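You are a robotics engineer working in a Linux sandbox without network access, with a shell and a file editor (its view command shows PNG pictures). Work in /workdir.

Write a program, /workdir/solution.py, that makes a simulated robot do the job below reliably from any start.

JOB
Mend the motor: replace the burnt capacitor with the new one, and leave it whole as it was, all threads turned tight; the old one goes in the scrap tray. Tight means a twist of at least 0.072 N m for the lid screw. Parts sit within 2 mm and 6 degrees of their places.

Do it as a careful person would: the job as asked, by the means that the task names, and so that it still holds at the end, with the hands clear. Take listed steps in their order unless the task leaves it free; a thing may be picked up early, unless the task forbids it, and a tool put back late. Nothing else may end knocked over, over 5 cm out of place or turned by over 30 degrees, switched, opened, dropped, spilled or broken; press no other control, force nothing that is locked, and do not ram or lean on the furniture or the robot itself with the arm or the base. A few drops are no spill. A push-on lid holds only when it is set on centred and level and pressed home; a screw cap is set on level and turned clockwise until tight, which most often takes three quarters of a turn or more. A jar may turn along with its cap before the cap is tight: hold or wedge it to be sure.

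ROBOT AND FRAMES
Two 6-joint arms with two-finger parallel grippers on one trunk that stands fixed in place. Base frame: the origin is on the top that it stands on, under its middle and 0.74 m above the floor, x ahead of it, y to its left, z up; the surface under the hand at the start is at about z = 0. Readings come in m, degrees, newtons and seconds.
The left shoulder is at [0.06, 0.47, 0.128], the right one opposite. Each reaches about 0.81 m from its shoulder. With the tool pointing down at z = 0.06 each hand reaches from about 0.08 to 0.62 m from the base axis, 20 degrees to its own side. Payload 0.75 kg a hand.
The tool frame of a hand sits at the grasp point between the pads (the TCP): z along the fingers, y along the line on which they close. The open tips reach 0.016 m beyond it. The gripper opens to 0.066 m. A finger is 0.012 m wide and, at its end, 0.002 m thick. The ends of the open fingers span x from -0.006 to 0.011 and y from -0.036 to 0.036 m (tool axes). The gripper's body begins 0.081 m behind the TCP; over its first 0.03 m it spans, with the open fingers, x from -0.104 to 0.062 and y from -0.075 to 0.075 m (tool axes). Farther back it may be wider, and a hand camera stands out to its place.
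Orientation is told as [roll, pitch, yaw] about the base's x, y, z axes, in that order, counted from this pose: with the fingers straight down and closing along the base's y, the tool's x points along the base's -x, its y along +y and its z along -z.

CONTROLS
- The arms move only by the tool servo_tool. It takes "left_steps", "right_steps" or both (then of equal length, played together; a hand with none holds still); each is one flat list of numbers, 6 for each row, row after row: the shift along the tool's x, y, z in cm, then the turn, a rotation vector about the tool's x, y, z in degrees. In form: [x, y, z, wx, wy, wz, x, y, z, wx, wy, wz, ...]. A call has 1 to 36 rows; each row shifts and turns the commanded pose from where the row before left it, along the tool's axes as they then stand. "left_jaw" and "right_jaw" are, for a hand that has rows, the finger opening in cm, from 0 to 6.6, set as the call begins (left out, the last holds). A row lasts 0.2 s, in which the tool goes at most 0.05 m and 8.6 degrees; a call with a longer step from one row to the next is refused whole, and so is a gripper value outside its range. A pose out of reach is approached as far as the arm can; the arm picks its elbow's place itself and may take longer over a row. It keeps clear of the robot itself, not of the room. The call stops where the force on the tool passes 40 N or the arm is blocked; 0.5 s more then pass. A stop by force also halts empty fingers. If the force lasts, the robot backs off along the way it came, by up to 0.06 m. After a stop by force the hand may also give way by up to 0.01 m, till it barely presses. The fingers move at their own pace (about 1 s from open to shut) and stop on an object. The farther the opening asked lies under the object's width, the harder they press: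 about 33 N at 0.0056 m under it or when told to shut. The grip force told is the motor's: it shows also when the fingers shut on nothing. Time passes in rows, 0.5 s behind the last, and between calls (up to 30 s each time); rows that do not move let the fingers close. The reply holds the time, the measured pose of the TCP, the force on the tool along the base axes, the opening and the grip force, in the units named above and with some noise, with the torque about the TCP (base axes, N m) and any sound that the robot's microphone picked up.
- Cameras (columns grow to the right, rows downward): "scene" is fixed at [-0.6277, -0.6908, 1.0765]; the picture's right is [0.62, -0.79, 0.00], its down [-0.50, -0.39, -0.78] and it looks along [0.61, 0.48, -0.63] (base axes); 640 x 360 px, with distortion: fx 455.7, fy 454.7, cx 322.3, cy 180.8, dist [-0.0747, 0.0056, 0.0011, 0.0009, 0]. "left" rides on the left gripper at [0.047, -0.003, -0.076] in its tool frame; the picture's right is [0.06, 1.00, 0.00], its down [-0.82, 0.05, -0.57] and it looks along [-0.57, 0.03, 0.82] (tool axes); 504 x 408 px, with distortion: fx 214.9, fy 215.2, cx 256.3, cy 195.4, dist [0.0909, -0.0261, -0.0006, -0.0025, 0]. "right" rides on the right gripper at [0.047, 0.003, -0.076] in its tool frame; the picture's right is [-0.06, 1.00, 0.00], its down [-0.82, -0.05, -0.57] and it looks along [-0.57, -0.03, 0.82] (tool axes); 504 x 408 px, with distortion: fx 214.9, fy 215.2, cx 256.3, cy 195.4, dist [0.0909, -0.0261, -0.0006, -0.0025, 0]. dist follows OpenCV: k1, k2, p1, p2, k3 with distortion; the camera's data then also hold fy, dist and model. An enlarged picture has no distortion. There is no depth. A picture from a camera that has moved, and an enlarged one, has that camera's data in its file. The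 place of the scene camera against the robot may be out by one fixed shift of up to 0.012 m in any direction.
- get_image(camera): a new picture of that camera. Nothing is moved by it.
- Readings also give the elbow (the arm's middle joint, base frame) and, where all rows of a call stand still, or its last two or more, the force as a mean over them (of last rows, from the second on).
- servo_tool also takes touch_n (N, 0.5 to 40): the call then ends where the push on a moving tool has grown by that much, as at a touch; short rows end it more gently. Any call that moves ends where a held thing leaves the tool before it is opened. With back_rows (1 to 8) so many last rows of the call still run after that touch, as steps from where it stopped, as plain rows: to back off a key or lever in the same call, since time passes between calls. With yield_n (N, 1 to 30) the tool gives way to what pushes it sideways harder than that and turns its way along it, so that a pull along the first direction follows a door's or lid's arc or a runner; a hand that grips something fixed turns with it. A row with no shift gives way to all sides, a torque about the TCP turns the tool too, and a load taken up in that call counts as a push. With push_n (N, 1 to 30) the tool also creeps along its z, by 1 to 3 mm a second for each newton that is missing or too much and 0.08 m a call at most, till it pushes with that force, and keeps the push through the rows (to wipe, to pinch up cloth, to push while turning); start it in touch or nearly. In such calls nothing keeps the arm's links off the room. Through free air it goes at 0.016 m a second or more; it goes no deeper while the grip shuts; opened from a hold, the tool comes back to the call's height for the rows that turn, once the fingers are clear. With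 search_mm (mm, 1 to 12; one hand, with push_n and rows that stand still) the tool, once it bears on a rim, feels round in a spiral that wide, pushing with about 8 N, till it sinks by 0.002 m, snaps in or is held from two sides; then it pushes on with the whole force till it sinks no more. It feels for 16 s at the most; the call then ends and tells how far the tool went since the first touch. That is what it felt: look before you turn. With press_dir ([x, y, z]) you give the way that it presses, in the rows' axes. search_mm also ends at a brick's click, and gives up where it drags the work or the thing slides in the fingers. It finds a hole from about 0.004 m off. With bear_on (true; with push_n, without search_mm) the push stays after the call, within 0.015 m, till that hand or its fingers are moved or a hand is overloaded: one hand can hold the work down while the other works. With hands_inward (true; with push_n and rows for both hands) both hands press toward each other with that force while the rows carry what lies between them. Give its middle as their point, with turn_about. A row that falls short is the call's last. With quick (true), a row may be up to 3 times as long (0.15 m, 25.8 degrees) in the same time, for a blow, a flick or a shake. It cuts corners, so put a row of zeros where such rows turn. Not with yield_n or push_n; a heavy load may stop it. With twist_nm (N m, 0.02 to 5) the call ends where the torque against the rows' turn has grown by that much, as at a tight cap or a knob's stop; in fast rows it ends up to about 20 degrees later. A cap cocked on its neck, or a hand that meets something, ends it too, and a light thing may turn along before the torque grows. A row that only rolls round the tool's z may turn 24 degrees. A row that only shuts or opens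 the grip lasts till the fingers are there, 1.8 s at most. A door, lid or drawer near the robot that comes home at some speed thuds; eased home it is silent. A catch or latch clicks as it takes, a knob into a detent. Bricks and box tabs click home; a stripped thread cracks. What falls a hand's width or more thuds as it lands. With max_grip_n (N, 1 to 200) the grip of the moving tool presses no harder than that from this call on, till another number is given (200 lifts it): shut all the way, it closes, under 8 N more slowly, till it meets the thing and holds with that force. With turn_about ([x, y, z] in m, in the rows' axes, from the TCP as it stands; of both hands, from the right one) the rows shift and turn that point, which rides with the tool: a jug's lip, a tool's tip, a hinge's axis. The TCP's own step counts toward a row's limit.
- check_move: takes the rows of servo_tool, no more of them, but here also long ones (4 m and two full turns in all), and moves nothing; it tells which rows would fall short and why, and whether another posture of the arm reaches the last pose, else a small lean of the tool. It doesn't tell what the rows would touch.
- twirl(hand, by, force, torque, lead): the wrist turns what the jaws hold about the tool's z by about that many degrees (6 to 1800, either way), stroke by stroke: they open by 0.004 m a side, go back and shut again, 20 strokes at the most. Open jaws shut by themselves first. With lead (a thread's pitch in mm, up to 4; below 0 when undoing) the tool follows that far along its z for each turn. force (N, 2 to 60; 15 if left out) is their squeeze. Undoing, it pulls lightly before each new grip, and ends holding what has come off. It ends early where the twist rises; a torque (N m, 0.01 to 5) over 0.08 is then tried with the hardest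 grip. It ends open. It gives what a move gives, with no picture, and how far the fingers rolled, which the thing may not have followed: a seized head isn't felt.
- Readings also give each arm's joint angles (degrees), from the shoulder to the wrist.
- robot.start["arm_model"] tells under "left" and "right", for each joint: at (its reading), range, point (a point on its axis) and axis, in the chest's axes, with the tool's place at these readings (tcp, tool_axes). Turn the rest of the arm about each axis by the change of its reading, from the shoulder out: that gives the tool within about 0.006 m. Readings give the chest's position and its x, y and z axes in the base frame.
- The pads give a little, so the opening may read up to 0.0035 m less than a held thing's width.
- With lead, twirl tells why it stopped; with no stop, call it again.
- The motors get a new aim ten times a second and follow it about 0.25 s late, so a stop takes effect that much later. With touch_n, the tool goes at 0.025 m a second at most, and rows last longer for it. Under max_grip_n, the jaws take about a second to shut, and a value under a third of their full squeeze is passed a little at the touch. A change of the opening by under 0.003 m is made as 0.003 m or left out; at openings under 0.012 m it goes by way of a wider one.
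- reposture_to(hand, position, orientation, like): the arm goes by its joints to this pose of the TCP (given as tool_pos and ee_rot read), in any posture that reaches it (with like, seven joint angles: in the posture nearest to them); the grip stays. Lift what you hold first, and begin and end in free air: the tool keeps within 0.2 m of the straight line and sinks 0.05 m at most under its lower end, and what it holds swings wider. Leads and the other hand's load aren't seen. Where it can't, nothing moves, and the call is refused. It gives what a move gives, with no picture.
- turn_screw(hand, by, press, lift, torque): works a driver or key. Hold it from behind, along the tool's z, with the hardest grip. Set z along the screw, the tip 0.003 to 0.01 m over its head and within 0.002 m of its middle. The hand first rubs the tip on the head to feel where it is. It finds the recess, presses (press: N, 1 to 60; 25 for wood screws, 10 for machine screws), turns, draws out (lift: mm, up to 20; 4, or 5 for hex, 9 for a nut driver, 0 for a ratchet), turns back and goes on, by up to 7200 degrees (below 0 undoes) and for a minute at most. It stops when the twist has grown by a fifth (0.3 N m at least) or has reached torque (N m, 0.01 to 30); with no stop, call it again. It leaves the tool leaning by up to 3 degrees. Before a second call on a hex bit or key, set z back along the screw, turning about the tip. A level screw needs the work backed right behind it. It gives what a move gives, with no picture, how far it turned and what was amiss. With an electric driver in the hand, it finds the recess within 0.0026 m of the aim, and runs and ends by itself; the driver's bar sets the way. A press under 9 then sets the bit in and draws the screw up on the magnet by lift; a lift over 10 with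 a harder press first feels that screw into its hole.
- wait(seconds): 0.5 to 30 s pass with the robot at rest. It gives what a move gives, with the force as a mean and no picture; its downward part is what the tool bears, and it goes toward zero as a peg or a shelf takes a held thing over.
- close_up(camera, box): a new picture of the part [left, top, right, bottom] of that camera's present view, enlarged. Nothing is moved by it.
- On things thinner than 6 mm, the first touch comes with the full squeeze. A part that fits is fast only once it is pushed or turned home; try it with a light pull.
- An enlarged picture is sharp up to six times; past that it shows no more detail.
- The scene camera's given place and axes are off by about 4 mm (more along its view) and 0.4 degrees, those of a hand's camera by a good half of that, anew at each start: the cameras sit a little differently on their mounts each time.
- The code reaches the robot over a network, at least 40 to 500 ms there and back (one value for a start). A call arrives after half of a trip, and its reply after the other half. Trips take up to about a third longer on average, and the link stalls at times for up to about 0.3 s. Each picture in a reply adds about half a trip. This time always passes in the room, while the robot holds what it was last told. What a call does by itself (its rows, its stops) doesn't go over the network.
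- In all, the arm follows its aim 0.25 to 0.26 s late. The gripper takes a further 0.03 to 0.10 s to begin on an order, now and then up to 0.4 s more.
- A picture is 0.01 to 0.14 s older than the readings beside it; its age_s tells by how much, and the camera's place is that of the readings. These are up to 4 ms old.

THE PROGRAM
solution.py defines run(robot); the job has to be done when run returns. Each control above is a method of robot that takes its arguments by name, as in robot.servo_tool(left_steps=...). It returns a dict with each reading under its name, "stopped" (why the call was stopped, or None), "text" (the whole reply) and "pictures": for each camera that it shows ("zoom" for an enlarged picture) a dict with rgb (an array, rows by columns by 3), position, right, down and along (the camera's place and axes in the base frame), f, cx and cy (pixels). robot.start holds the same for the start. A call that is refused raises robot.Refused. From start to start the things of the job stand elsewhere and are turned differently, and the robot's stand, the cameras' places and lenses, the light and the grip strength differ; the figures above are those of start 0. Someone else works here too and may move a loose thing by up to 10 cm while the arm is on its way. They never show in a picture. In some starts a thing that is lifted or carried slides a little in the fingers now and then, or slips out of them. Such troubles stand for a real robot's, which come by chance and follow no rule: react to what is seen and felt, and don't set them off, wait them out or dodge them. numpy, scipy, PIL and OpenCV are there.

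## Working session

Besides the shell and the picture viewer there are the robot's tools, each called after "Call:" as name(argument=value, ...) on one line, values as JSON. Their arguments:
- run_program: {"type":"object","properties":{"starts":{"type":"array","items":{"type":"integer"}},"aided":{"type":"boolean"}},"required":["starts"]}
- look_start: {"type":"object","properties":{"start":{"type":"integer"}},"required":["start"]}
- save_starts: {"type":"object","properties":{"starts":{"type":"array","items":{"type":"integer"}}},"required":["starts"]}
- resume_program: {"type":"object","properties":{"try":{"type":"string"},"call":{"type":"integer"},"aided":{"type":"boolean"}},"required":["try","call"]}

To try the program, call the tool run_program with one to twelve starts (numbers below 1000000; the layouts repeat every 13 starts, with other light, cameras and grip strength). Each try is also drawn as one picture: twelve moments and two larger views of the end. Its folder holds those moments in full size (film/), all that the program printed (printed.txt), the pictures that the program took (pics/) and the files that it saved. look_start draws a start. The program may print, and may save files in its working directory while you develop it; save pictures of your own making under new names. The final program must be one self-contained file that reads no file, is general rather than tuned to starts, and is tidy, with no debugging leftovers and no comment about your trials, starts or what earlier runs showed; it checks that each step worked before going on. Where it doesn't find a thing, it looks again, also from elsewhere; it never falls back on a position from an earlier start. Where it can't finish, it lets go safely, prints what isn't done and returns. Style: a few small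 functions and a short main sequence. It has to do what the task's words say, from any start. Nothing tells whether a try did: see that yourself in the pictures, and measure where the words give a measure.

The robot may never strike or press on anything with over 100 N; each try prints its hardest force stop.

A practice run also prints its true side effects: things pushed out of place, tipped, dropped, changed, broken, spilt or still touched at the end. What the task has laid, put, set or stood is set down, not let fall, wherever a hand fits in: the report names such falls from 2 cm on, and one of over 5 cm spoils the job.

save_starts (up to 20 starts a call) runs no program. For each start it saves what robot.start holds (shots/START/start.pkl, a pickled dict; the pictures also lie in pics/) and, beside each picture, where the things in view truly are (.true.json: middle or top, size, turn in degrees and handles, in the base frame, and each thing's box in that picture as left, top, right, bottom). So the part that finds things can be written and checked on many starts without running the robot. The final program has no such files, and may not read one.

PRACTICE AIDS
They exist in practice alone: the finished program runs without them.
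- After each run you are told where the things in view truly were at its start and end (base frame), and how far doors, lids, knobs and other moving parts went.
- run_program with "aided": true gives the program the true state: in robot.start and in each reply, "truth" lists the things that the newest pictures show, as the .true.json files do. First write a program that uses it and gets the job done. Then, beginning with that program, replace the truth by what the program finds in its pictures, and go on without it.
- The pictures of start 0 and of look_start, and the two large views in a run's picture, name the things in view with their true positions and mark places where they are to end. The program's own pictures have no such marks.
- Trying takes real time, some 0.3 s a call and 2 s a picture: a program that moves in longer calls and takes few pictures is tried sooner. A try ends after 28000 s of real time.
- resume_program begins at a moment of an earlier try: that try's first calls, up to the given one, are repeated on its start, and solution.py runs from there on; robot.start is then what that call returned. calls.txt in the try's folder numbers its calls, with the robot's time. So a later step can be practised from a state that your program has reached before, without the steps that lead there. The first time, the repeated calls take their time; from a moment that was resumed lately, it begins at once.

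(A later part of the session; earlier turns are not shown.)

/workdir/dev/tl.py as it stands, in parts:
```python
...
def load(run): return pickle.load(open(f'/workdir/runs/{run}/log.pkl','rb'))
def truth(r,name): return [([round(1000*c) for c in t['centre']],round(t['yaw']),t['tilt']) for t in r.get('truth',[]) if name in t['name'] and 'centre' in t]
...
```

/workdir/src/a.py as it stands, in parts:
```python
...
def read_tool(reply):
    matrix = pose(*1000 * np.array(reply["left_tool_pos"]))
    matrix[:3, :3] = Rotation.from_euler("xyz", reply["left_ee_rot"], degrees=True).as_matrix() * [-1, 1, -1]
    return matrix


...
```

```bash
cd /workdir; python3 - <<'E'
exec(open('/workdir/dev/tl.py').read())
import re
run='056_start803'; N=open('runs/'+run+'/notes.txt').read().split('\n'); L,E=load(run); y0=truth(L[0][2],'box lid')[0][0][1]
i0=int(re.match(r'#(\d+)',[l for l in N if ' wrench ' in l][0])[1])-25
o=[]
for i in range(i0,i0+70):
    n,k,r=L[i]
    if n!='servo_tool': continue
    s=[t[1] for t in truth(r,'lid screw') if t[0][1]>y0]
    o.append('%s%d:%s/%.0f'%('\n' if k.get('left_jaw') else '',r['left_joint angles'][6],s[0] if s else '-',-1000*read_tool(r)[:3,2]@r['left_ft_torque']))
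print(*o)
E
```

```text
154:145/-36 -127:-132/-52 
154:-131/12 -138:-51/-46 
154:-51/-3 145:-38/-25 
-78:-38/9 -78:-38/23 -83:-41/85 -84:-41/135 -86:-42/115 -87:-42/104 -89:-42/81 -91:-43/79 -92:-43/109 -94:-43/120 -95:-43/70 -97:-43/89 -98:-43/86 -100:-44/90 -101:-44/106 -103:-44/92 -104:-44/122 -106:-44/126 -107:-44/118 -108:-44/36 
99:-44/6 99:-44/-25 96:-44/129 95:-45/97 93:-45/78 92:-45/105 90:-45/117 89:-45/75 87:-45/114 86:-46/124 84:-46/58 82:-46/84 81:-46/66 80:-46/87 78:-46/69 77:-46/87 75:-46/86 74:-47/114 72:-47/107 72:-47/8 
10:-47/-5 9:-47/36 6:-47/87 5:-47/92 3:-47/65 2:-47/135 0:-47/126 -1:-47/89 -2:-48/114 -4:-48/88 -5:-48/135 -7:-48/69 -8:-48/114 -10:-48/112 -11:-48/72 -12:-48/95 -14:-48/66 -16:-48/74 -17:-48/104 -17:-48/55 
-18:-48/6 -18:-48/-59 -14:-48/-4 
-11:-48/-24
```

```bash
cd /workdir && wc -l src/*.py && cat src/a.py src/b.py
```

```text
  127 src/a.py
  217 src/b.py
  164 src/c.py
  350 src/d.py
  858 total
"""Replace the burnt capacitor of a motor with the left hand and its camera.

Lengths are in mm and angles in degrees. A pose is a 4 x 4 matrix. Every thing has a
frame with z up and y along its long side; the motor's y points to its fan cover.
"""
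from collections import namedtuple

import cv2
import numpy as np
from numpy.linalg import inv, norm, solve
from scipy.spatial.transform import Rotation

# A box with rounded edges. `stands_out` names the colour channel in which it is bright.
Box = namedtuple("Box", "middle size edge corner stands_out")

# Shapes of the loose things, about the middle of their top face.
LID = Box((0, 0, -20), (56, 112, 40), 0.3, 5, "pale")
NEW_CAPACITOR = Box((0, 0, -13), (20, 38, 26), 2, 2.5, "yellow")
OLD_CAPACITOR = NEW_CAPACITOR._replace(stands_out="brown")
TRAY = Box((0, 0, 0), (100, 130, 1), 0, 12, "red")

# Shapes and places in the motor's frame, whose origin is on the table under the lid.
PLATE = Box((0, 0, 3), (150, 190, 6), 0.3, 5, "pale")
FITTED_LID = LID._replace(middle=(0, 0, 142))
LID_TOP = 162
SCREWS_Y = (46, -46)
LID_SEAT = (0, 0, LID_TOP)
CAPACITOR_SEAT = (0, 14, 156)
RACK_TOP = 50
CLEAR = 220  # the height of the tool at which what it carries passes over the motor
TIGHT = 0.072  # N m

FINGER_TIPS = 16  # beyond the grasp point
WIDE_OPEN = 66
WRIST_REST = -15
STROKE = 155  # the wrist's turn to either side when it works a screw


class Unfinished(Exception):
    """A step did not work, so the job cannot go on."""


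# ---------------------------------------------------------------- geometry

def pose(x=0, y=0, z=0, rx=0, ry=0, rz=0):
    """The pose with this position and this rotation vector."""
    matrix = np.eye(4)
    matrix[:3, :3] = cv2.Rodrigues(np.radians([rx, ry, rz]))[0]
    matrix[:3, 3] = x, y, z
    return matrix


def twist(matrix):
    """Position and rotation vector of a pose: the inverse of pose()."""
    return np.r_[matrix[:3, 3], Rotation.from_matrix(matrix[:3, :3]).as_rotvec(degrees=True)]


def rigid(axes, position):
    """The pose with these (rounded) axes at a position that is given in metres."""
    u, _, v = np.linalg.svd(np.transpose(axes))
    matrix = pose(*1000 * np.array(position))
    matrix[:3, :3] = u @ v
    return matrix


def apply(matrix, points):
    return points @ matrix[:3, :3].T + matrix[:3, 3]


def heading(matrix):
    """The turn of a thing about the vertical."""
    return np.degrees(np.arctan2(-matrix[0, 1], matrix[1, 1]))


def grip(x, y, z, turn=0, tilt=0):
    """A tool pose: fingers down, closing along x, the camera on the +y side."""
    down = rigid([(0, 1, 0), (1, 0, 0), (0, 0, -1)], (0, 0, 0))
    return pose(x, y, z, rz=turn) @ pose(rx=tilt) @ down


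def raised(matrix, height):
    return pose(z=height) @ matrix


class Chain:
    """The kinematics of the left arm."""

    JOINTS = [0, 1, 3, 4, 5, 6]

    def __init__(self, start):
        model = start["arm_model"]["left"]
        chest = rigid(start["chest axes"], start["chest position"])
        axes = np.array(model["axis"])[self.JOINTS] @ chest[:3, :3].T
        self.axes = axes / norm(axes, axis=1, keepdims=True)
        self.points = apply(chest, 1000 * np.array(model["point"])[self.JOINTS])
        self.home = np.array(model["at"])[self.JOINTS]
        self.home_tool = chest @ rigid(model["tool_axes"], model["tcp"])

    def forward(self, joints):
        matrix = np.eye(4)
        for axis, point, angle in zip(self.axes, self.points, joints - self.home):
            matrix = matrix @ pose(*point, *axis * angle) @ pose(*-point)
        return matrix @ self.home_tool

    def inverse(self, tool, joints):
        """The joint angles near the given ones that bring the tool to a pose."""
        for _ in range(30):
            back = inv(self.forward(joints))
            miss = twist(back @ tool)
            if abs(miss).max() < 1e-3:
                break
            jacobian = np.transpose([twist(back @ self.forward(joints + d)) for d in 0.01 * np.eye(6)]) / 0.01
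            step = solve(jacobian.T @ jacobian + 1e-4 * np.eye(6), jacobian.T @ miss)
            joints = joints + step * min(1, 15 / abs(step).max())
        return joints


def read_tool(reply):
    matrix = pose(*1000 * np.array(reply["left_tool_pos"]))
    matrix[:3, :3] = Rotation.from_euler("xyz", reply["left_ee_rot"], degrees=True).as_matrix() * [-1, 1, -1]
    return matrix


def read_camera(picture):
    return rigid([picture["right"], picture["down"], picture["along"]], picture["position"])


# ---------------------------------------------------------------- pictures

class Picture:
    """A picture of the hand camera, with one colour channel for each kind of thing."""

    def __init__(self, data):
        self.data = data
        red, green, blue = cv2.split(cv2.GaussianBlur(np.float32(data["rgb"]), (0, 0), 0.7))
        self.channels = {
            "pale": np.sqrt(red) / 10,
            "yellow": (np.minimum(red, 2 * green) - blue) / 220,
            "brown": (np.minimum(red, 2 * green) - blue) / (red + blue + 40),
            "red": (red - np.maximum(green, blue)) / (red + green + 40),
            "green": (green - red) / (red + green + 40),
        }

    def pixels(self, points):
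        """Where points, given in the camera's frame, show. Those out of view land far outside."""
        k1, k2, p1, p2, k3 = self.data["dist"]
        x, y = np.moveaxis(points[..., :2] / np.maximum(points[..., 2:], 1), -1, 0)
        r = np.minimum(x * x + y * y, 2.5)
        scale = 1 + r * (k1 + r * (k2 + r * k3))
        u = x * scale + 2 * p1 * x * y + p2 * (r + 2 * x * x)
        v = y * scale + 2 * p2 * x * y + p1 * (r + 2 * y * y)
        return np.stack([self.data["cx"] + self.data["f"] * u, self.data["cy"] + self.data["fy"] * v], -1)

    def sample(self, channel, pixels):
        """The channel at a grid of pixels; NaN outside the picture."""
        pixels = np.float32(np.clip(pixels, -9, 9999))
        return cv2.remap(self.channels[channel], pixels, None, cv2.INTER_LINEAR, borderValue=np.nan)


def silhouette(box, eye):
    """Points on the outline of a box as seen from `eye`, with directions along and out of it."""
    half, middle = np.array(box.size) / 2, np.array(box.middle)
    spacing = max(norm(middle - eye) / 80, 1)
    points, along, outward = [], [], []
    for a, b, c in ((0, 1, 2), (1, 0, 2), (2, 0, 1)):
        radius, cut = (box.corner, box.edge + 1) if a == 2 else (box.edge, box.corner + 1)
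        for sign_b, sign_c in ((1, 1), (1, -1), (-1, 1), (-1, -1)):
            axis, side_b, side_c = np.eye(3)[[a, b, c]] * [[1], [sign_b], [sign_c]]
            core = middle + side_b * (half[b] - radius) + side_c * (half[c] - radius)
            if ((eye - core) @ side_b > radius) == ((eye - core) @ side_c > radius):
                continue
            out = np.cross(axis, eye - core)
            out *= np.sign(out @ (side_b + side_c)) / norm(out)
            for s in np.arange(cut - half[a], half[a] - cut, spacing):
                points.append(core + radius * out + s * axis)
                along.append(axis)
                outward.append(out)
    return np.reshape([points, along, outward], (3, -1, 3))


def edge_gaps(picture, channel, pixels, normals, reach):
    """How far out along each normal the channel falls off, and whether it clearly does."""
    steps = np.arange(-reach - 1.5, reach + 1.6, 0.5)
    line = pixels[:, None] + steps[:, None] * normals[:, None]
    left, right = (picture.sample(channel, line + s * normals[:, None, ::-1] * [1, -1]) for s in (-1, 1))
    level = (left + right) / 2
    fall = np.nan_to_num(level[:, :-4] - level[:, 4:] - abs(left - right)[:, 2:-2])
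    steps = steps[2:-2]
    before, peak, after = fall[:, :-2], fall[:, 1:-1], fall[:, 2:]
    merit = np.sqrt(np.maximum(peak, 0)) * (peak >= np.maximum(before, after)) * np.exp(-(steps[1:-1] / reach) ** 2)
    best = np.arange(len(pixels)), merit.argmax(1)
    shift = (before - after)[best] / np.minimum((before - 2 * peak + after)[best], -1e-6) / 4
    return steps[1:-1][best[1]] + shift, (merit[best] > 0) & (peak[best] > 0.04)


def refine(picture, boxes, view, mean, covariance, reach, start):
    """Draw the outlines of boxes onto the edges within `reach` pixels, from one start."""
    x, prior = start.copy(), inv(covariance)
    for reach in np.geomspace(reach, 2, 5):
        views = [view(x + d) for d in np.vstack([np.zeros(len(x)), 0.01 * np.eye(len(x))])]
        gaps, found, slopes = [], [], []
        for box in boxes:
            points, along, outward = silhouette(box, inv(views[0])[:3, 3])
            if not len(points):
                return mean, covariance, np.zeros(len(boxes))
            pixels = np.array([picture.pixels(apply(v, points)) for v in views])
            along, outward = (picture.pixels(apply(views[0], points + 0.1 * d)) - pixels[0] for d in (along, outward))
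            normals = along[:, ::-1] * [1, -1] / (norm(along, axis=1, keepdims=True) + 1e-9)
            normals *= np.sign((normals * outward).sum(1, keepdims=True))
            gap, clear = edge_gaps(picture, box.stands_out, pixels[0], normals, reach)
            gaps.append(gap)
            found.append(clear)
            slopes.append(((pixels[1:] - pixels[0]) * normals).sum(2).T / 0.01)
        gap, clear, slope = map(np.concatenate, (gaps, found, slopes))
        step = np.zeros(len(x))
        for scale in np.geomspace(reach, reach / 2.5, 6):
            weight = 0.4 * clear / (1 + ((gap - slope @ step) / scale) ** 2) ** 2
            information = prior + slope.T @ (weight[:, None] * slope)
            step = solve(information, slope.T @ (weight * gap) + prior @ (mean - x))
        x += step
    shares = [np.mean(c & (abs(g - s @ step) < 1)) for g, c, s in zip(gaps, found, slopes)]
    return x, inv(information), np.array(shares)


def fit(picture, boxes, view, mean, covariance, reach, directions=3):
    """Fit the outlines of boxes to a picture. view(x) is their frame in the camera's.

    Besides the mean, it starts to both sides along the directions in which the outline is least sure.
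    Returns the best x, its covariance and, for each box, the share of its outline found.
    """
    corners = boxes[0].middle + np.array(boxes[0].size) * (np.indices((2, 2, 2)).reshape(3, 8).T - 0.5)
    root = np.linalg.cholesky(covariance)
    slopes = [(picture.pixels(apply(view(mean + 0.01 * d), corners))
               - picture.pixels(apply(view(mean), corners))).ravel() for d in root.T]
    shifts = (root @ np.linalg.svd(slopes)[0][:, :directions]).T
    fits = [refine(picture, boxes, view, mean, covariance, reach, mean + 1.5 * shift)
            for shift in (0, *shifts, *-shifts)]
    return max(fits, key=lambda found: found[2].mean() - 0.002 * norm(solve(root, found[0] - mean)) ** 2)


def candidates(picture, camera, box, near, radius):
    """The likeliest poses of the top face of a box, in the level plane around a point."""
    cell = min(box.size[0] / 14, 2)
    width, length = (int(round(s / cell / 2)) for s in box.size[:2])
    n = int(radius / cell) + length + 4
    grid = np.dstack([*np.meshgrid(*[cell * np.arange(-n, n + 1)] * 2), np.zeros((2 * n + 1,) * 2)])
    peaks, best = [], []
    for turn in np.arange(-90, 90, 5):
        plane = pose(*near, rz=turn)
        level = picture.sample(box.stands_out, picture.pixels(apply(inv(camera) @ plane, grid)))
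        score = 1.0 * (norm(grid, axis=2) <= radius)
        for axis, across, along in ((1, width, length), (0, length, width)):
            rise = np.nan_to_num(np.roll(level, -1, axis) - np.roll(level, 1, axis))
            for sign in (1, -1):
                side = cv2.dilate(np.clip(-sign * rise / 0.2, 0, 1), np.ones((3, 3)))
                side = cv2.blur(side, (1, 2 * along - 3) if axis else (2 * along - 3, 1))
                score = score * (np.roll(side, -sign * across, axis) + 0.1) / 1.1
        score = cv2.GaussianBlur(score, (0, 0), 1)
        top = (score > 0.01) & (score == cv2.dilate(score, np.ones((15, 15))))
        peaks += [(s, plane @ pose(*point)) for s, point in zip(score[top], grid[top])]
    for _, place in sorted(peaks, key=lambda peak: -peak[0]):
        if len(best) < 10 and all(norm(twist(inv(other) @ place)) > 12 for other in best):
            best.append(place)
    return best


def locate(picture, camera, box, guess, spread, reach, directions=3):
    """Refine the pose of a loose thing. Returns it and the share of its outline found."""
    x, _, shares = fit(picture, [box], lambda x: inv(camera) @ guess @ pose(*x),
                       np.zeros(6), np.diag(np.square(spread, dtype=float)), reach, directions)
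    return guess @ pose(*x), shares[0]


def spot(picture, camera, box, near, radius, slack=1):
    """Search around a point for an upright thing. Returns its pose and the share of its outline found."""
    spread = (5, 5, 3 * slack, 0.7 * slack, 0.7 * slack, 5)
    guesses = candidates(picture, camera, box, near, radius)
    fits = [locate(picture, camera, box, guess, spread, 6, directions=0) for guess in guesses]
    return max(fits, key=lambda found: found[1], default=(pose(*near), 0))


class Estimate:
    """What the pictures have shown so far of the arm's errors and of the motor's place.

    The state holds the joints' zero errors, their present backlash, the error of the
    camera's mount, and x, y and turn of the motor.
    """

    BACKLASH = np.array([0.15, 0.1, 0.1, 0.15, 0.12, 0.2])

    def __init__(self, chain, start):
        self.chain = chain
        self.nominal_mount = inv(read_tool(start)) @ read_camera(start["pictures"]["left"])
        self.joints = chain.home
        self.state = np.zeros(21)
        self.covariance = np.diag(np.r_[0.7, 1, 1, 2, 2, 2, self.BACKLASH, 2, 2, 3, [0.25] * 3, 50, 50, 10] ** 2)

    def offsets(self, state=None):
        state = self.state if state is None else state
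        return state[:6] + state[6:12]

    def mount(self, state=None):
        return self.nominal_mount @ pose(*(self.state if state is None else state)[12:18])

    def camera(self, state=None):
        return self.chain.forward(self.joints + self.offsets(state)) @ self.mount(state)

    def motor(self, state=None):
        x, y, turn = (self.state if state is None else state)[18:]
        return pose(x, y, rz=turn)

    def moved_to(self, picture, joints):
        """Take over the posture of a new picture; joints that have moved have new backlash."""
        joints = self.chain.inverse(read_camera(picture.data) @ inv(self.nominal_mount), joints)
        keep = np.ones(21)
        keep[6:12] = 0.9 * np.exp(-abs(joints - self.joints) / 0.5)
        self.joints = joints
        self.state = self.state * keep
        self.covariance = self.covariance * np.outer(keep, keep)
        self.covariance[6:12, 6:12] += np.diag((1 - keep[6:12] ** 2) * self.BACKLASH ** 2)

    def guess_motor(self, lid):
        """Start the motor's place anew from a rough pose of its lid."""
        self.state[18:] = *lid[:2, 3], heading(lid)
        self.covariance[18:] = self.covariance[:, 18:] = 0
        self.covariance[18:, 18:] = np.diag([50.0, 50, 10]) ** 2

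    def update(self, picture, boxes, reach, need):
        """Learn from a picture of these parts of the motor, if enough of their outline shows."""
        state, covariance, shares = fit(picture, boxes, lambda x: inv(self.camera(x)) @ self.motor(x),
                                        self.state, self.covariance, reach)
        seen = np.all(shares >= need)
        if seen:
            self.state, self.covariance = state, covariance
        return seen

    def touched(self, joints, height):
        """Learn from a touch that has shown the true height of the tool."""
        def level(state):
            return self.chain.forward(joints + self.offsets(state))[2, 3]
        slope = np.array([level(self.state + d) - level(self.state) for d in 0.01 * np.eye(21)]) / 0.01
        gain = self.covariance @ slope / (slope @ self.covariance @ slope + 0.5)
        self.state = self.state + gain * (height - level(self.state))
        self.covariance = self.covariance - np.outer(gain, slope @ self.covariance)
```

```bash
cd /workdir && cat src/c.py
```

```text
# ---------------------------------------------------------------- the arm

class Arm:
    """The left arm. Friction leaves each joint PLAY behind its command, which moves allow for."""

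    PLAY = np.array([0.08, 0.9, 0.36, 0.15, 0.22, 0.08])
    LEAST_STEP = np.array([0.04, 0.25, 0.08, 0.1, 0.1, 0.4])
    SHOULDER = np.array([0, 1, 0, 0, 0, 0])
    PRESS = np.array([0, 0.11, 0.044, 0, 0, 0])  # the lead that presses down with 1 N over the motor

    def __init__(self, robot):
        self.robot, self.reply = robot, robot.start
        self.chain = Chain(robot.start)
        self.estimate = Estimate(self.chain, robot.start)
        self.lead = np.zeros(6)
        self.heard = ""

    def joints(self):
        return self.chain.inverse(read_tool(self.reply), np.array(self.reply["left_joint angles"])[Chain.JOINTS])

    def tool(self):
        return self.chain.forward(self.joints() + self.estimate.offsets())

    def joints_for(self, tool, near):
        return self.chain.inverse(tool, near + self.estimate.offsets()) - self.estimate.offsets()

    def opening(self):
        return 1000 * self.reply["left_gripper_width"]

    def reports(self, words):
        return words in self.reply["text"]

    def send(self, rows, jaw=None, **options):
        if jaw is not None:
            options["left_jaw"] = jaw / 10
        steps = np.reshape(rows, (-1, 6)) * [0.1, 0.1, 0.1, 1, 1, 1]
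        self.reply = self.robot.servo_tool(left_steps=steps.ravel().tolist(), **options)
        self.heard += self.reply["text"].partition("heard:")[2].partition("\n")[0]
        if self.reports("commanded pose is now the measured"):
            self.lead = np.zeros(6)
        if self.reports("left the tool"):
            raise Unfinished("a part slipped out of the fingers")

    def command(self, path, **options):
        """Play a path of joint commands as steps from its first entry."""
        tools = [self.chain.forward(joints) for joints in path]
        self.send([twist(inv(a) @ b) for a, b in zip(tools, tools[1:])], **options)

    def jaw(self, opening):
        self.send(np.zeros(6), jaw=opening)

    def roll_to(self, angle, step=23.9, jaw=None, **options):
        """Set the jaw, then turn the wrist alone to an angle; falling angles turn it clockwise."""
        turn = self.joints()[5] - angle
        count = int(abs(turn) / step) + 1
        pause = 0 if jaw is None else 3 if jaw else 5
        self.send([np.zeros(6)] * pause + [(0, 0, 0, 0, 0, turn / count)] * count, jaw, **options)

    def move(self, target, step=25, **options):
        """Move in a straight line, by at most `step` a row."""
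        joints, start = self.joints(), self.tool()
        shift, turn = target[:3, 3] - start[:3, 3], twist(target @ inv(start))[3:]
        count = min(int(max(norm(shift) / step, norm(turn) / 5.5)) + 1, 36)
        path = [joints + self.lead]
        for share in np.arange(1, count + 1) / count:
            waypoint = pose(*start[:3, 3] + share * shift, *share * turn) @ pose(*-start[:3, 3]) @ start
            change = self.joints_for(waypoint, joints) - joints
            self.lead = np.where(abs(change) > 0.04 / count, np.sign(change) * self.PLAY, self.lead)
            joints = joints + change
            path.append(joints + self.lead)
        self.command(path, **options)

    def rise(self, height, **options):
        tool = self.tool()
        if tool[2, 3] < height:
            self.move(raised(tool, height - tool[2, 3]), **options)

    def travel(self, target, jaw=None):
        """Go to a pose by a way that leads over the motor and clear of it."""
        ends = self.tool(), target
        way = [raised(end, CLEAR - end[2, 3]) for end in ends if end[2, 3] < CLEAR - 5] + [target]
        for waypoint in way:
            self.move(waypoint, jaw=jaw)
            if self.reply["stopped"]:
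                raise Unfinished("the hand was stopped on its way")

    def above(self, target, height):
        """The pose from which the shoulder alone brings the tool down on a target."""
        joints = self.joints_for(target, self.joints())
        return self.chain.forward(joints + self.estimate.offsets() - self.SHOULDER * height / self.lever(joints))

    def lever(self, joints):
        """How far the tool sinks for each degree of the shoulder."""
        return self.chain.forward(joints)[2, 3] - self.chain.forward(joints + self.SHOULDER)[2, 3]

    def settle(self, target, tolerance):
        """Correct the tool's place till it is within a tolerance sideways, then slacken the joints."""
        for gain in np.linspace(1, 0.5, 10):
            miss = twist(inv(target) @ self.tool())
            if norm(miss[:2]) < tolerance and abs(miss[2]) < 3 and norm(miss[3:5]) < tolerance + 0.3:
                break
            joints = self.joints()
            start, change = joints + self.lead, self.joints_for(target, joints) - joints
            due = abs(change) > self.LEAST_STEP
            self.lead = np.where(due, np.sign(change) * self.PLAY, self.lead)
            self.command(np.linspace(start, joints + gain * due * change + self.lead, 4))
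        slack = self.lead * np.where(self.SHOULDER, 1, 0.3)
        self.command([self.joints() + self.lead, self.joints() + slack])
        self.lead = slack

    def sink(self, height):
        """Lower the tool by the shoulder alone. Returns whether it landed on something first."""
        joints, excess, landed = self.joints(), 0, False
        lever = self.lever(joints)
        while self.tool()[2, 3] > height + 0.8 and not landed:
            step = np.clip(0.6 * (self.tool()[2, 3] - height), 1, 5) / lever
            self.command([joints, joints + self.SHOULDER * (step + self.PLAY - self.lead)])
            self.lead[1] = self.PLAY[1]
            excess += step - (self.joints() - joints)[1]
            joints = self.joints()
            force = self.reply["left_force"][2]
            landed = force > 12 or excess > (0.9 if force > 4 else 2)
        self.lead[1] = self.PLAY[1] / 4
        self.command([joints + self.SHOULDER * (max(excess, 0) + self.PLAY), joints + self.SHOULDER * self.lead])
        return landed

    def descend(self, target, beyond, tolerance):
        """Come down to a target or `beyond` it; again, if the tool ends up beside it.

        Returns whether it landed on something.
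        """
        for limit in np.linspace(tolerance, tolerance + 0.7, 8):
            self.move(self.above(target, 12), step=8)
            self.settle(self.above(target, 8), 0.7)
            landed = self.sink(target[2, 3] - beyond)
            if norm(self.tool()[:2, 3] - target[:2, 3]) < limit:
                break
        return landed

    def lean(self, force):
        """Press straight down with this force on what the tool rests on."""
        rest = self.joints()
        path = np.linspace(rest + self.lead, rest + force * self.PRESS, 4)
        self.lead = force * self.PRESS
        self.command(path)

    def torque(self):
        """The twist with which the tool turns something clockwise."""
        return -read_tool(self.reply)[:3, 2] @ self.reply["left_ft_torque"]

    def look(self):
        """A picture taken at rest; the estimate takes over its posture."""
        self.reply = self.robot.wait(seconds=0.5)
        picture = Picture(self.robot.get_image(camera="left")["pictures"]["left"])
        self.estimate.moved_to(picture, self.joints())
        return picture

    def camera(self):
        return self.estimate.camera()

    def at_motor(self, x, y, z, turn=0, tilt=0):
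        return self.estimate.motor() @ grip(x, y, z, turn, tilt)
```

```bash
cd /workdir && cat src/d.py; cat mk.sh; ls; ls dev
```

```text
# ---------------------------------------------------------------- finding things

def find_motor(arm):
    """Find the motor, and learn the arm's errors from views of it with the wrist rolled."""
    estimate = arm.estimate
    arm.rise(300, jaw=WIDE_OPEN)
    for x, y in ((160, 150), (180, 70), (160, 240)):
        arm.move(grip(x, y, 320))
        picture = arm.look()
        estimate.guess_motor(spot(picture, arm.camera(), LID, (x, y - 40, LID_TOP), 200, slack=4)[0])
        if estimate.update(picture, [FITTED_LID], 8, need=0.6):
            arm.move(arm.at_motor(0, 50, 260))
            if estimate.update(arm.look(), [FITTED_LID, PLATE], 12, need=0.6):
                break
    else:
        raise Unfinished("the motor was not found")
    arm.move(arm.at_motor(0, 0, 240))
    for angle in (WRIST_REST, -105, 75, 155):
        arm.roll_to(angle)
        estimate.update(arm.look(), [FITTED_LID, PLATE], 8, need=(0.7, 0))
    arm.roll_to(WRIST_REST)


def find(arm, name, box, near, view):
    """Search for a thing around a place, then go to its `view` till it is seen to stay put."""
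    for shift in ((0, 0, 0), (0, 40, 80), (70, 0, 60), (0, -60, 60), (0, 100, 100)):
        place = pose(*shift) @ near
        for _ in range(4):
            arm.travel(pose(*place[:3, 3]) @ view)
            found, share = spot(arm.look(), arm.camera(), box, (*place[:2, 3], near[2, 3]), 130)
            if share < 0.55:
                break
            if norm(found[:3, 3] - place[:3, 3]) < 25:
                return pose(*found[:2, 3], near[2, 3], rz=heading(found))
            place = found
    raise Unfinished(f"the {name} was not found")


def on_motor(arm, box, seat):
    """The pose of a part at or near its seat on the motor, or None if it is not there."""
    for view in ((0, 30, 230), (0, 10, 220)):
        arm.travel(arm.at_motor(*view), WIDE_OPEN)
        picture = arm.look()
        arm.estimate.update(picture, [PLATE], 5, need=0.3)
        found, share = locate(picture, arm.camera(), box, arm.estimate.motor() @ pose(*seat), [4] * 6, 8)
        if share > 0.67:
            return found
    return None


def held_pose(arm, box, held):
    """Measure the pose of the held thing in the tool's frame anew: it may have slid or swivelled."""
    x, _, shares = fit(arm.look(), [box], lambda x: inv(arm.estimate.mount()) @ pose(*x) @ held,
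                       np.zeros(6), np.diag(np.square([3, 1.2, 4, 1, 7, 1])), 6)
    if shares[0] < 0.55:
        raise Unfinished("a part is not seen in the fingers")
    return pose(*x) @ held


def colours(arm, picture, channel, place, half_width, half_length):
    """The values of a colour channel on a level patch around a place."""
    x, y = np.meshgrid(np.arange(-half_width, half_width + 1, 2), np.arange(-half_length, half_length + 1, 2))
    return picture.sample(channel, picture.pixels(apply(inv(arm.camera()) @ place, np.dstack([x, y, 0 * x]))))


def free_place(arm):
    """A bare patch of table beside the motor, to park the lid on."""
    arm.travel(arm.at_motor(90, -70, 260), WIDE_OPEN)
    picture = arm.look()
    for x, y in ((145, -90), (145, -50), (200, -70), (145, 0), (220, 0)):
        place = arm.estimate.motor() @ pose(x, y)
        green = colours(arm, picture, "green", place, 50, 75)
        if np.mean(abs(green - np.nanmedian(green)) > 0.12) < 0.03:
            return raised(place, LID.size[2])
    raise Unfinished("there is no room to put the lid down")


# ---------------------------------------------------------------- handling

def take(arm, box, place, hold):
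    """Grip a thing that is near `place` with the tool at `hold` on it. Returns its pose in the tool."""
    arm.travel(arm.above(place @ hold, 35), WIDE_OPEN)
    found, share = locate(arm.look(), arm.camera(), box, place, (3, 3, 1.5, 0.5, 0.5, 2), 8)
    if share < 0.5:
        raise Unfinished("a part is not where it was seen")
    arm.settle(arm.above(found @ hold, 28), 1)
    arm.sink((found @ hold)[2, 3])
    arm.jaw(0)
    if abs(arm.opening() + 1 - box.size[0]) > 2.5:
        raise Unfinished("the fingers did not get hold of a part")
    return inv(arm.tool()) @ found


def release(arm):
    arm.jaw(min(arm.opening() + 14, WIDE_OPEN))


def set_down(arm, target):
    """Lower what is held till it rests near the target, and let go."""
    arm.travel(raised(target, 25))
    for _ in range(3):
        arm.move(raised(target, -15), step=3, touch_n=6)
        if arm.tool()[2, 3] < target[2, 3] + 8:
            return release(arm)
    raise Unfinished("something is in the way of a part that is set down")


def withdraw(arm):
    """Let go and rise clear. What hangs in the fingers is first lowered till it rests."""
    if arm.opening() > 12 and arm.reply["left_grasp_force"] > 10:
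        arm.move(raised(arm.tool(), 20 - arm.tool()[2, 3]), step=7, touch_n=14)
    release(arm)
    arm.rise(CLEAR, step=8)
    arm.roll_to(WRIST_REST)


def attempt(step, arm, *arguments):
    """Do a step; if it fails, start it afresh, three times at most."""
    for _ in range(2):
        try:
            return step(arm, *arguments)
        except Unfinished as problem:
            print(f"{step.__name__}: {problem}; trying again")
            withdraw(arm)
    return step(arm, *arguments)


# ---------------------------------------------------------------- screws

RUBBING = 0.015  # N m: the friction of the wrist, and of the fingertips on the lid


def reach_screw(arm, y, wrist):
    """Put the open fingers around the head of a screw, their tips on the lid."""
    arm.travel(arm.at_motor(0, y, LID_TOP + 45), WIDE_OPEN)
    if not arm.estimate.update(arm.look(), [FITTED_LID, PLATE], 5, need=(0.3, 0.2)):
        find_motor(arm)
        raise Unfinished("the motor was not seen where it was thought to be")
    arm.roll_to(wrist, jaw=18)
    turn = heading(inv(arm.estimate.motor()) @ arm.tool() @ inv(grip(0, 0, 0)))
    if not arm.descend(arm.at_motor(0, y, LID_TOP + FINGER_TIPS, turn), beyond=9, tolerance=1.6):
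        raise Unfinished("the lid was not felt beside a screw")
    arm.estimate.touched(arm.joints(), LID_TOP + FINGER_TIPS)


def check_grip(arm):
    if not 6 < arm.opening() < 10:
        raise Unfinished("the fingers missed a screw")


def stroke(arm, start, end, **options):
    """Grip a screw's head with the wrist at `start` and turn towards `end`. Returns how far it went."""
    arm.roll_to(start, jaw=17)
    arm.roll_to(end, jaw=0, **options)
    check_grip(arm)
    return abs(arm.joints()[5] - start)


def wrench(arm, start):
    """Turn a screw on in short steps while the fingers slip on it. Returns the twist that it bears."""
    arm.roll_to(start, jaw=17)
    arm.lean(7)
    arm.roll_to(start - 4, jaw=0, step=2)
    twists = []
    for _ in range(16):
        arm.send((0, 0, 0, 0, 0, 1.5))
        twists.append(arm.torque())
    check_grip(arm)
    arm.lean(2)
    return np.mean(twists) - RUBBING


def undo_screw(arm, y):
    """Unscrew a screw fully; it stays in its hole in the lid."""
    reach_screw(arm, y, -STROKE)
    for _ in range(6):
        stroke(arm, -STROKE, STROKE)
    withdraw(arm)


def tighten_screw(arm, y):
    """Run a screw in fast till it resists, then turn it slowly till it bears the full twist."""
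    reach_screw(arm, y, STROKE)
    twists = []
    for start in (100, 10, -80) * 8:
        if twists or stroke(arm, STROKE, -STROKE, twist_nm=0.06) < 25:
            borne = wrench(arm, start)
            twists = twists[-2:] + [borne] if borne > TIGHT / 2 else []
        if len(twists) == 3 and np.mean(twists) >= TIGHT:
            print(f"A lid screw bears {np.mean(twists):.3f} N m.")
            return withdraw(arm)
    raise Unfinished("a lid screw is not tight")


# ---------------------------------------------------------------- lid and capacitors

LID_HOLD = grip(0, 0, -11)
CAPACITOR_HOLD = grip(0, -2.5, -4, tilt=-12)


def undo_screws(arm):
    for y in SCREWS_Y:
        attempt(undo_screw, arm, y)


def measure_seat(arm):
    """The lid's seat on the motor as it shows from the lid's hold: errors of arm and camera then cancel."""
    seat = arm.estimate.motor() @ pose(*LID_SEAT)
    arm.travel(arm.above(seat @ LID_HOLD, 35), WIDE_OPEN)
    arm.descend(seat @ LID_HOLD, beyond=0, tolerance=2)
    return inv(arm.estimate.motor()) @ arm.tool() @ held_pose(arm, LID, inv(arm.tool()) @ seat)


def take_lid(arm, place):
    """Grip the lid, on the motor or near its parking place. Returns its pose in the tool."""
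    lid = on_motor(arm, LID, LID_SEAT)
    if lid is None:
        lid = find(arm, "lid", LID, place, grip(0, 20, 110))
    held = held_pose(arm, LID, take(arm, LID, lid, LID_HOLD))
    face = colours(arm, arm.look(), "pale", arm.tool() @ held, 26, 54)
    if np.nanmedian(face) < 0.75 * np.nanpercentile(face, 95):
        raise Unfinished("the lid lies upside down")
    return held


def park_lid(arm, place):
    """Lift the lid with its loose screws off the motor and put it down."""
    held = take_lid(arm, place)
    height = arm.tool()[2, 3]
    arm.move(raised(arm.tool(), 14), step=2)
    if arm.tool()[2, 3] < height + 7:
        withdraw(arm)
        undo_screws(arm)
        raise Unfinished("the lid did not come off")
    arm.rise(height + 35, step=3)
    arm.travel(raised(place, 50) @ inv(held))
    set_down(arm, place @ inv(held_pose(arm, LID, held)))


def pull_old_capacitor(arm):
    old = on_motor(arm, OLD_CAPACITOR, CAPACITOR_SEAT)
    if old is None:
        raise Unfinished("the old capacitor is not seen in the terminal box")
    take(arm, OLD_CAPACITOR, old, CAPACITOR_HOLD)
    arm.move(raised(arm.tool(), 36), step=2)


def scrap_old_capacitor(arm):
    attempt(pull_old_capacitor, arm)
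    tray = find(arm, "scrap tray", TRAY, arm.estimate.motor() @ pose(30, 220, 30), grip(0, 0, 200))
    set_down(arm, grip(*tray[:2, 3], 33))
    arm.rise(130)
    arm.jaw(WIDE_OPEN)
    covered = np.mean(colours(arm, arm.look(), "red", raised(tray, -15), 44, 44) < 0.3)
    if not 0.04 < covered < 0.4:
        raise Unfinished("the old capacitor is not seen in the scrap tray")


def plug_in(arm, held):
    """Feel the pins of the held capacitor into the socket."""
    seat = arm.estimate.motor() @ pose(*CAPACITOR_SEAT)
    for _ in range(4):
        arm.travel(raised(seat, 25) @ inv(held))
        held = held_pose(arm, NEW_CAPACITOR, held)
        target = raised(seat, 6) @ inv(held)
        arm.settle(arm.above(target, 10), 0.7)
        arm.sink(target[2, 3] - 6)
        down = (-arm.tool()[2, :3]).tolist()
        arm.send(np.zeros((5, 6)), push_n=15, search_mm=3, press_dir=down)
        if not arm.reports("commanded pose is now the measured"):
            arm.send(np.zeros((5, 6)), push_n=1, press_dir=down)
        if norm((inv(seat) @ arm.tool() @ held)[:2, 3]) < 3.5:
            arm.lean(24)
            arm.lean(0)
            if "snap" in arm.heard or (arm.tool() @ held)[2, 3] < seat[2, 3] + 5:
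                return release(arm)
    raise Unfinished("the new capacitor did not go into its socket")


def press_home(arm):
    """Press on the capacitor with the shut fingertips, harder each time, till it snaps in."""
    arm.rise(CAPACITOR_SEAT[2] + FINGER_TIPS + 20, step=8)
    arm.jaw(0)
    for force in (36, 50, 65, 75):
        if not arm.descend(raised(arm.at_motor(*CAPACITOR_SEAT), FINGER_TIPS + 4), beyond=9, tolerance=1.6):
            break
        arm.lean(force)
        arm.lean(0)
        if "snap" in arm.heard:
            return
    raise Unfinished("the new capacitor did not snap home")


def take_new_capacitor(arm):
    arm.jaw(WIDE_OPEN)
    near = arm.estimate.motor() @ pose(16, -183, RACK_TOP)
    new = find(arm, "new capacitor", NEW_CAPACITOR, near, grip(0, 5, 70, tilt=-12))
    held = take(arm, NEW_CAPACITOR, new, CAPACITOR_HOLD)
    arm.move(raised(arm.tool(), 25), step=4)
    return held


def fit_new_capacitor(arm):
    held = attempt(take_new_capacitor, arm)
    arm.heard = ""
    plug_in(arm, held)
    if "snap" not in arm.heard:
        press_home(arm)
    withdraw(arm)


def refit_lid(arm, place, lid_seat):
    """Hold the lid just over its seat, so that the loose screws hang free, and let it settle."""
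    held = take_lid(arm, place)
    seat = arm.estimate.motor() @ lid_seat
    arm.move(raised(arm.tool(), 14), step=3)
    arm.travel(raised(seat, 70) @ inv(held))
    try:
        held = held_pose(arm, LID, held)
    except Unfinished:
        arm.travel(raised(place, 50) @ inv(held))
        raise
    arm.move(raised(seat, 35) @ inv(held), step=8)
    arm.descend(raised(seat, 12) @ inv(held_pose(arm, LID, held)), beyond=0, tolerance=0.7)
    release(arm)
    lid = on_motor(arm, LID, LID_SEAT)
    seat = arm.estimate.motor() @ pose(*LID_SEAT)
    if lid is None or np.any(abs(twist(inv(seat) @ lid)) > (1.7, 1.7, 2.5, 3, 3, 1.3)):
        raise Unfinished("the lid does not sit on its box")


def run(robot):
    arm = Arm(robot)
    try:
        find_motor(arm)
        undo_screws(arm)
        place = free_place(arm)
        lid_seat = attempt(measure_seat, arm)
        attempt(park_lid, arm, place)
        scrap_old_capacitor(arm)
        fit_new_capacitor(arm)
        attempt(refit_lid, arm, place, lid_seat)
        for y in SCREWS_Y:
            attempt(tighten_screw, arm, y)
    except (Unfinished, robot.Refused) as problem:
        print("Not done:", problem)
        withdraw(arm)
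    arm.rise(280)
#!/bin/sh
cd /workdir; cat src/a.py src/b.py src/c.py src/d.py $1 dev/wrap.py > solution.py; python3 -c "import solution"
ba.py
ba2.py
ba3.py
dev
mk.sh
pics
plot.py
runs
shots
solution.py
src
start0
t.py
tile.py
v
v.png
D.npy
abs.py
cap.pkl
cap.py
cap2.py
cap3.py
e.py
ed.py
end.py
hand.py
heads.py
inv.py
k.py
lib0.py
lib1.py
lid.py
lid2.py
rep.py
s3.py
scr.py
seq.py
snk.py
tl.py
tq.py
tv.py
vis.py
wrap.py
xl.npy
xl2.npy
```

View /workdir/start0/pics/000_scene.png

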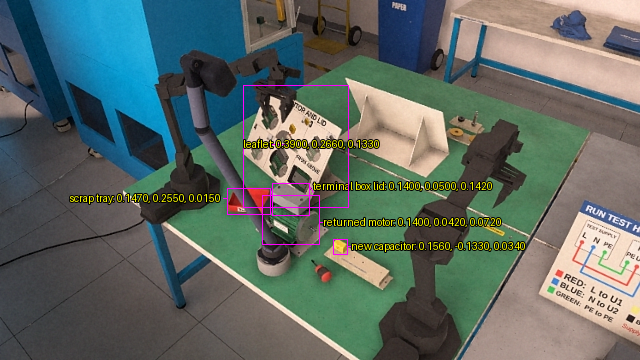

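```bash
cd /workdir && ls runs | tail -30; cat dev/end.py; cat dev/wrap.py; cat dev/scr.py | head -60
```

```text
052_start401
052_start505
052_start602
052_start610
053_start700
053_start701
053_start702
053_start703
053_start704
053_start705
053_start706
053_start707
053_start708
053_start709
053_start710
053_start711
054_start703
055_start704
056_start604
056_start607
056_start800
056_start801
056_start802
056_start803
056_start804
056_start805
056_start806
056_start807
056_start808
056_start809
exec(open('/workdir/dev/tl.py').read())
for d in sorted(sum([glob.glob('runs/%s_*'%a) for a in sys.argv[1:]],[])):
    L,E=load(d[5:]); y0=truth(L[0][2],'box lid')[0][0][1]; last={}; first={}
    for n,k,r in L:
        for t in r.get('truth',[]):
            if 'centre' not in t: continue
            c=np.round(np.array(t['centre'])*1000-[140,y0,0]).astype(int); nm=t['name']
            if nm=='lid screw':
                if c[2]>153 or c[2]<140: continue
                nm='A' if c[1]>0 else 'B'
            last[nm]=(c,round(t['yaw']),t['tilt']); first.setdefault(nm,last[nm])
    snap=sum('snap' in r['text'] for n,k,r in L[1:]); crack=sum('crack' in r['text'] for n,k,r in L[1:])
    print(d[-3:],'new',last['new capacitor'][0],last['new capacitor'][2],'snap',snap,'crack',crack,'old-tray',(last['burnt capacitor'][0]-last['scrap tray'][0]),*['%s z%d %+d'%(s,last[s][0][2],(first[s][1]-last[s][1]+180)%360-180) for s in 'AB'])


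# ======== development harness
import pickle as _pk, traceback as _tb, functools as _ft
np.set_printoptions(precision=2,suppress=True,linewidth=200)
_LOG=[]; _NOTES=[]; _EST=[]
def _slim(r):
    r=dict(r)
    if 'pictures' in r: r['pictures']={k:{a:b for a,b in p.items() if a!='rgb'} for k,p in r['pictures'].items()}
    return r
def note(*a): _NOTES.append('#%d '%(len(_LOG)-1)+' '.join(str(x) for x in a))
class _Robot:
    def __init__(s,r):
        s._r=r; s.start=dict(r.start); s.Refused=r.Refused
        if 'left' not in s.start['pictures']:
            s.start.update(r.wait(seconds=1)); s.start['pictures']=r.get_image(camera='left')['pictures']
        _LOG.append(('start',{},_slim(s.start)))
    def __getattr__(s,n):
        def f(**k):
            r=getattr(s._r,n)(**k); _LOG.append((n,k,_slim(r)))
            x=' | '.join(x for x in r['text'].split('\n') if not x.startswith(('stops so far','left_','right_','chest','t:','left joints','right joints','taken')))
            if x and n!='get_image': note('   TEXT',x[:260])
            return r
        return f
_ARM=[]
def _state():
    a=_ARM[0]; T=inv(a.estimate.motor())@a.tool()
    return 't%.0f %s %s F%s w%.1f'%(a.reply['t'],T[:3,3].round(1),twist(T@inv(grip(0,0,0)))[3:].round(1),a.reply['left_force'],a.opening())
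def _fmt(x):
    if isinstance(x,np.ndarray) and x.shape==(4,4): return str(twist(x).round(1))
    if isinstance(x,tuple): return '('+' '.join(_fmt(y) for y in x)+')'
    if isinstance(x,float): return '%.3f'%x
    return str(x)
def _trace(owner,name,state=True):
    g=globals(); f=g[name] if owner is None else getattr(owner,name)
    @_ft.wraps(f)
    def w(*a,**k):
        n=len(_LOG); r=f(*a,**k); note(name,'(%d)'%(len(_LOG)-n),'' if r is None else _fmt(r),_state() if state else ''); return r
    if owner is None: g[name]=w
    else: setattr(owner,name,w)
_fit=fit
def fit(picture,boxes,view,mean,covariance,*a,**k):
    r=_fit(picture,boxes,view,mean,covariance,*a,**k)
    if len(a)>1 and a[1]==0: return r
    _EST.append((len(_LOG)-1,[tuple(b) for b in boxes],view(mean),view(r[0]),r[2]))
    note('  fit',[b.size[0] for b in boxes],r[2].round(2),'moved',twist(inv(view(mean))@view(r[0])).round(1)); return r
_init=Arm.__init__
def _i(s,*a): _init(s,*a); _ARM[:]=[s]
Arm.__init__=_i
for _n in ('settle','sink','jaw','lean','descend'): _trace(Arm,_n)
for _n in ('spot','held_pose','find_near','find','free_place','wrench','on_motor','measure_seat'):
    if _n in globals(): _trace(None,_n,False)
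for _n in ('find_motor','take','set_down','push_down','reach_screw','stroke','undo_screw','tighten_screw','park_lid','plug_in','press_home','pull_old_capacitor','scrap_old_capacitor','fit_new_capacitor','refit_lid'):
    if _n in globals(): _trace(None,_n)
_col=colours
def colours(*a):
    r=_col(*a); note('colours',a[2],np.nanpercentile(r,[2,5,10,20,30,50,90]),'<0.3: %.2f'%np.mean(r<0.3)); return r
_run=run
def run(robot):
    try: (dev_run if 'dev_run' in globals() else _run)(_Robot(robot))
    except Exception as e:
        note(_tb.format_exc()); print('EXC',repr(e)[:150])
    finally:
        e=_ARM[0].estimate if _ARM else None
        if e: note('state',e.state)
        open('notes.txt','w').write('\n'.join(_NOTES)+'\n'); _pk.dump((_LOG,_EST),open('log.pkl','wb'))
import re,glob,sys,numpy as np
np.set_printoptions(precision=1,suppress=True,linewidth=200)
def vec(s): return np.array(s.split(),float)
R=[]
for d in sorted(sum([glob.glob('runs/%s_*'%a) for a in sys.argv[1:]],[])):
    N=open(d+'/notes.txt').read().split('\n'); o=[]
    for k,l in enumerate(N):
        if ' reach_screw ' not in l: continue
        P=lambda l: vec(re.findall(r'\[(.*?)\]',l)[0])
        st=[x for x in N[:k] if ' settle ' in x][-1]; y=46*np.sign(P(l)[1]); t=np.array([0,y])
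        ss=[]
        for x in N[k+1:]:
            if ' stroke ' in x: ss.append(P(x)[:2]-t)
            elif ' jaw ' in x: break
        w=vec(re.findall(r'\[(.*?)\]',l)[1])[2]
        o.append('%s%s n%s %s>%s>%s'%('A' if y>0 else 'B','u' if w<0 else 't',re.findall(r'\((\d+)\)',st)[0],P(st)[:2]-t,P(l)[:2]-t,np.mean(ss[:3],0) if ss else 'OUT'))
        if ss: R.append(np.r_[y>0,w<0,P(st)[:2]-t,P(l)[:2]-t,np.mean(ss[:3],0)])
    print(d[-3:],' | '.join(o).replace('[ ','[').replace('  ',' '))
R=np.array(R)
for a in (1,0):
  for u in (1,0):
    m=(R[:,0]==a)&(R[:,1]==u); print('AB'[1-a],'tu'[u],R[m,2:].mean(0),R[m,2:].std(0))
```

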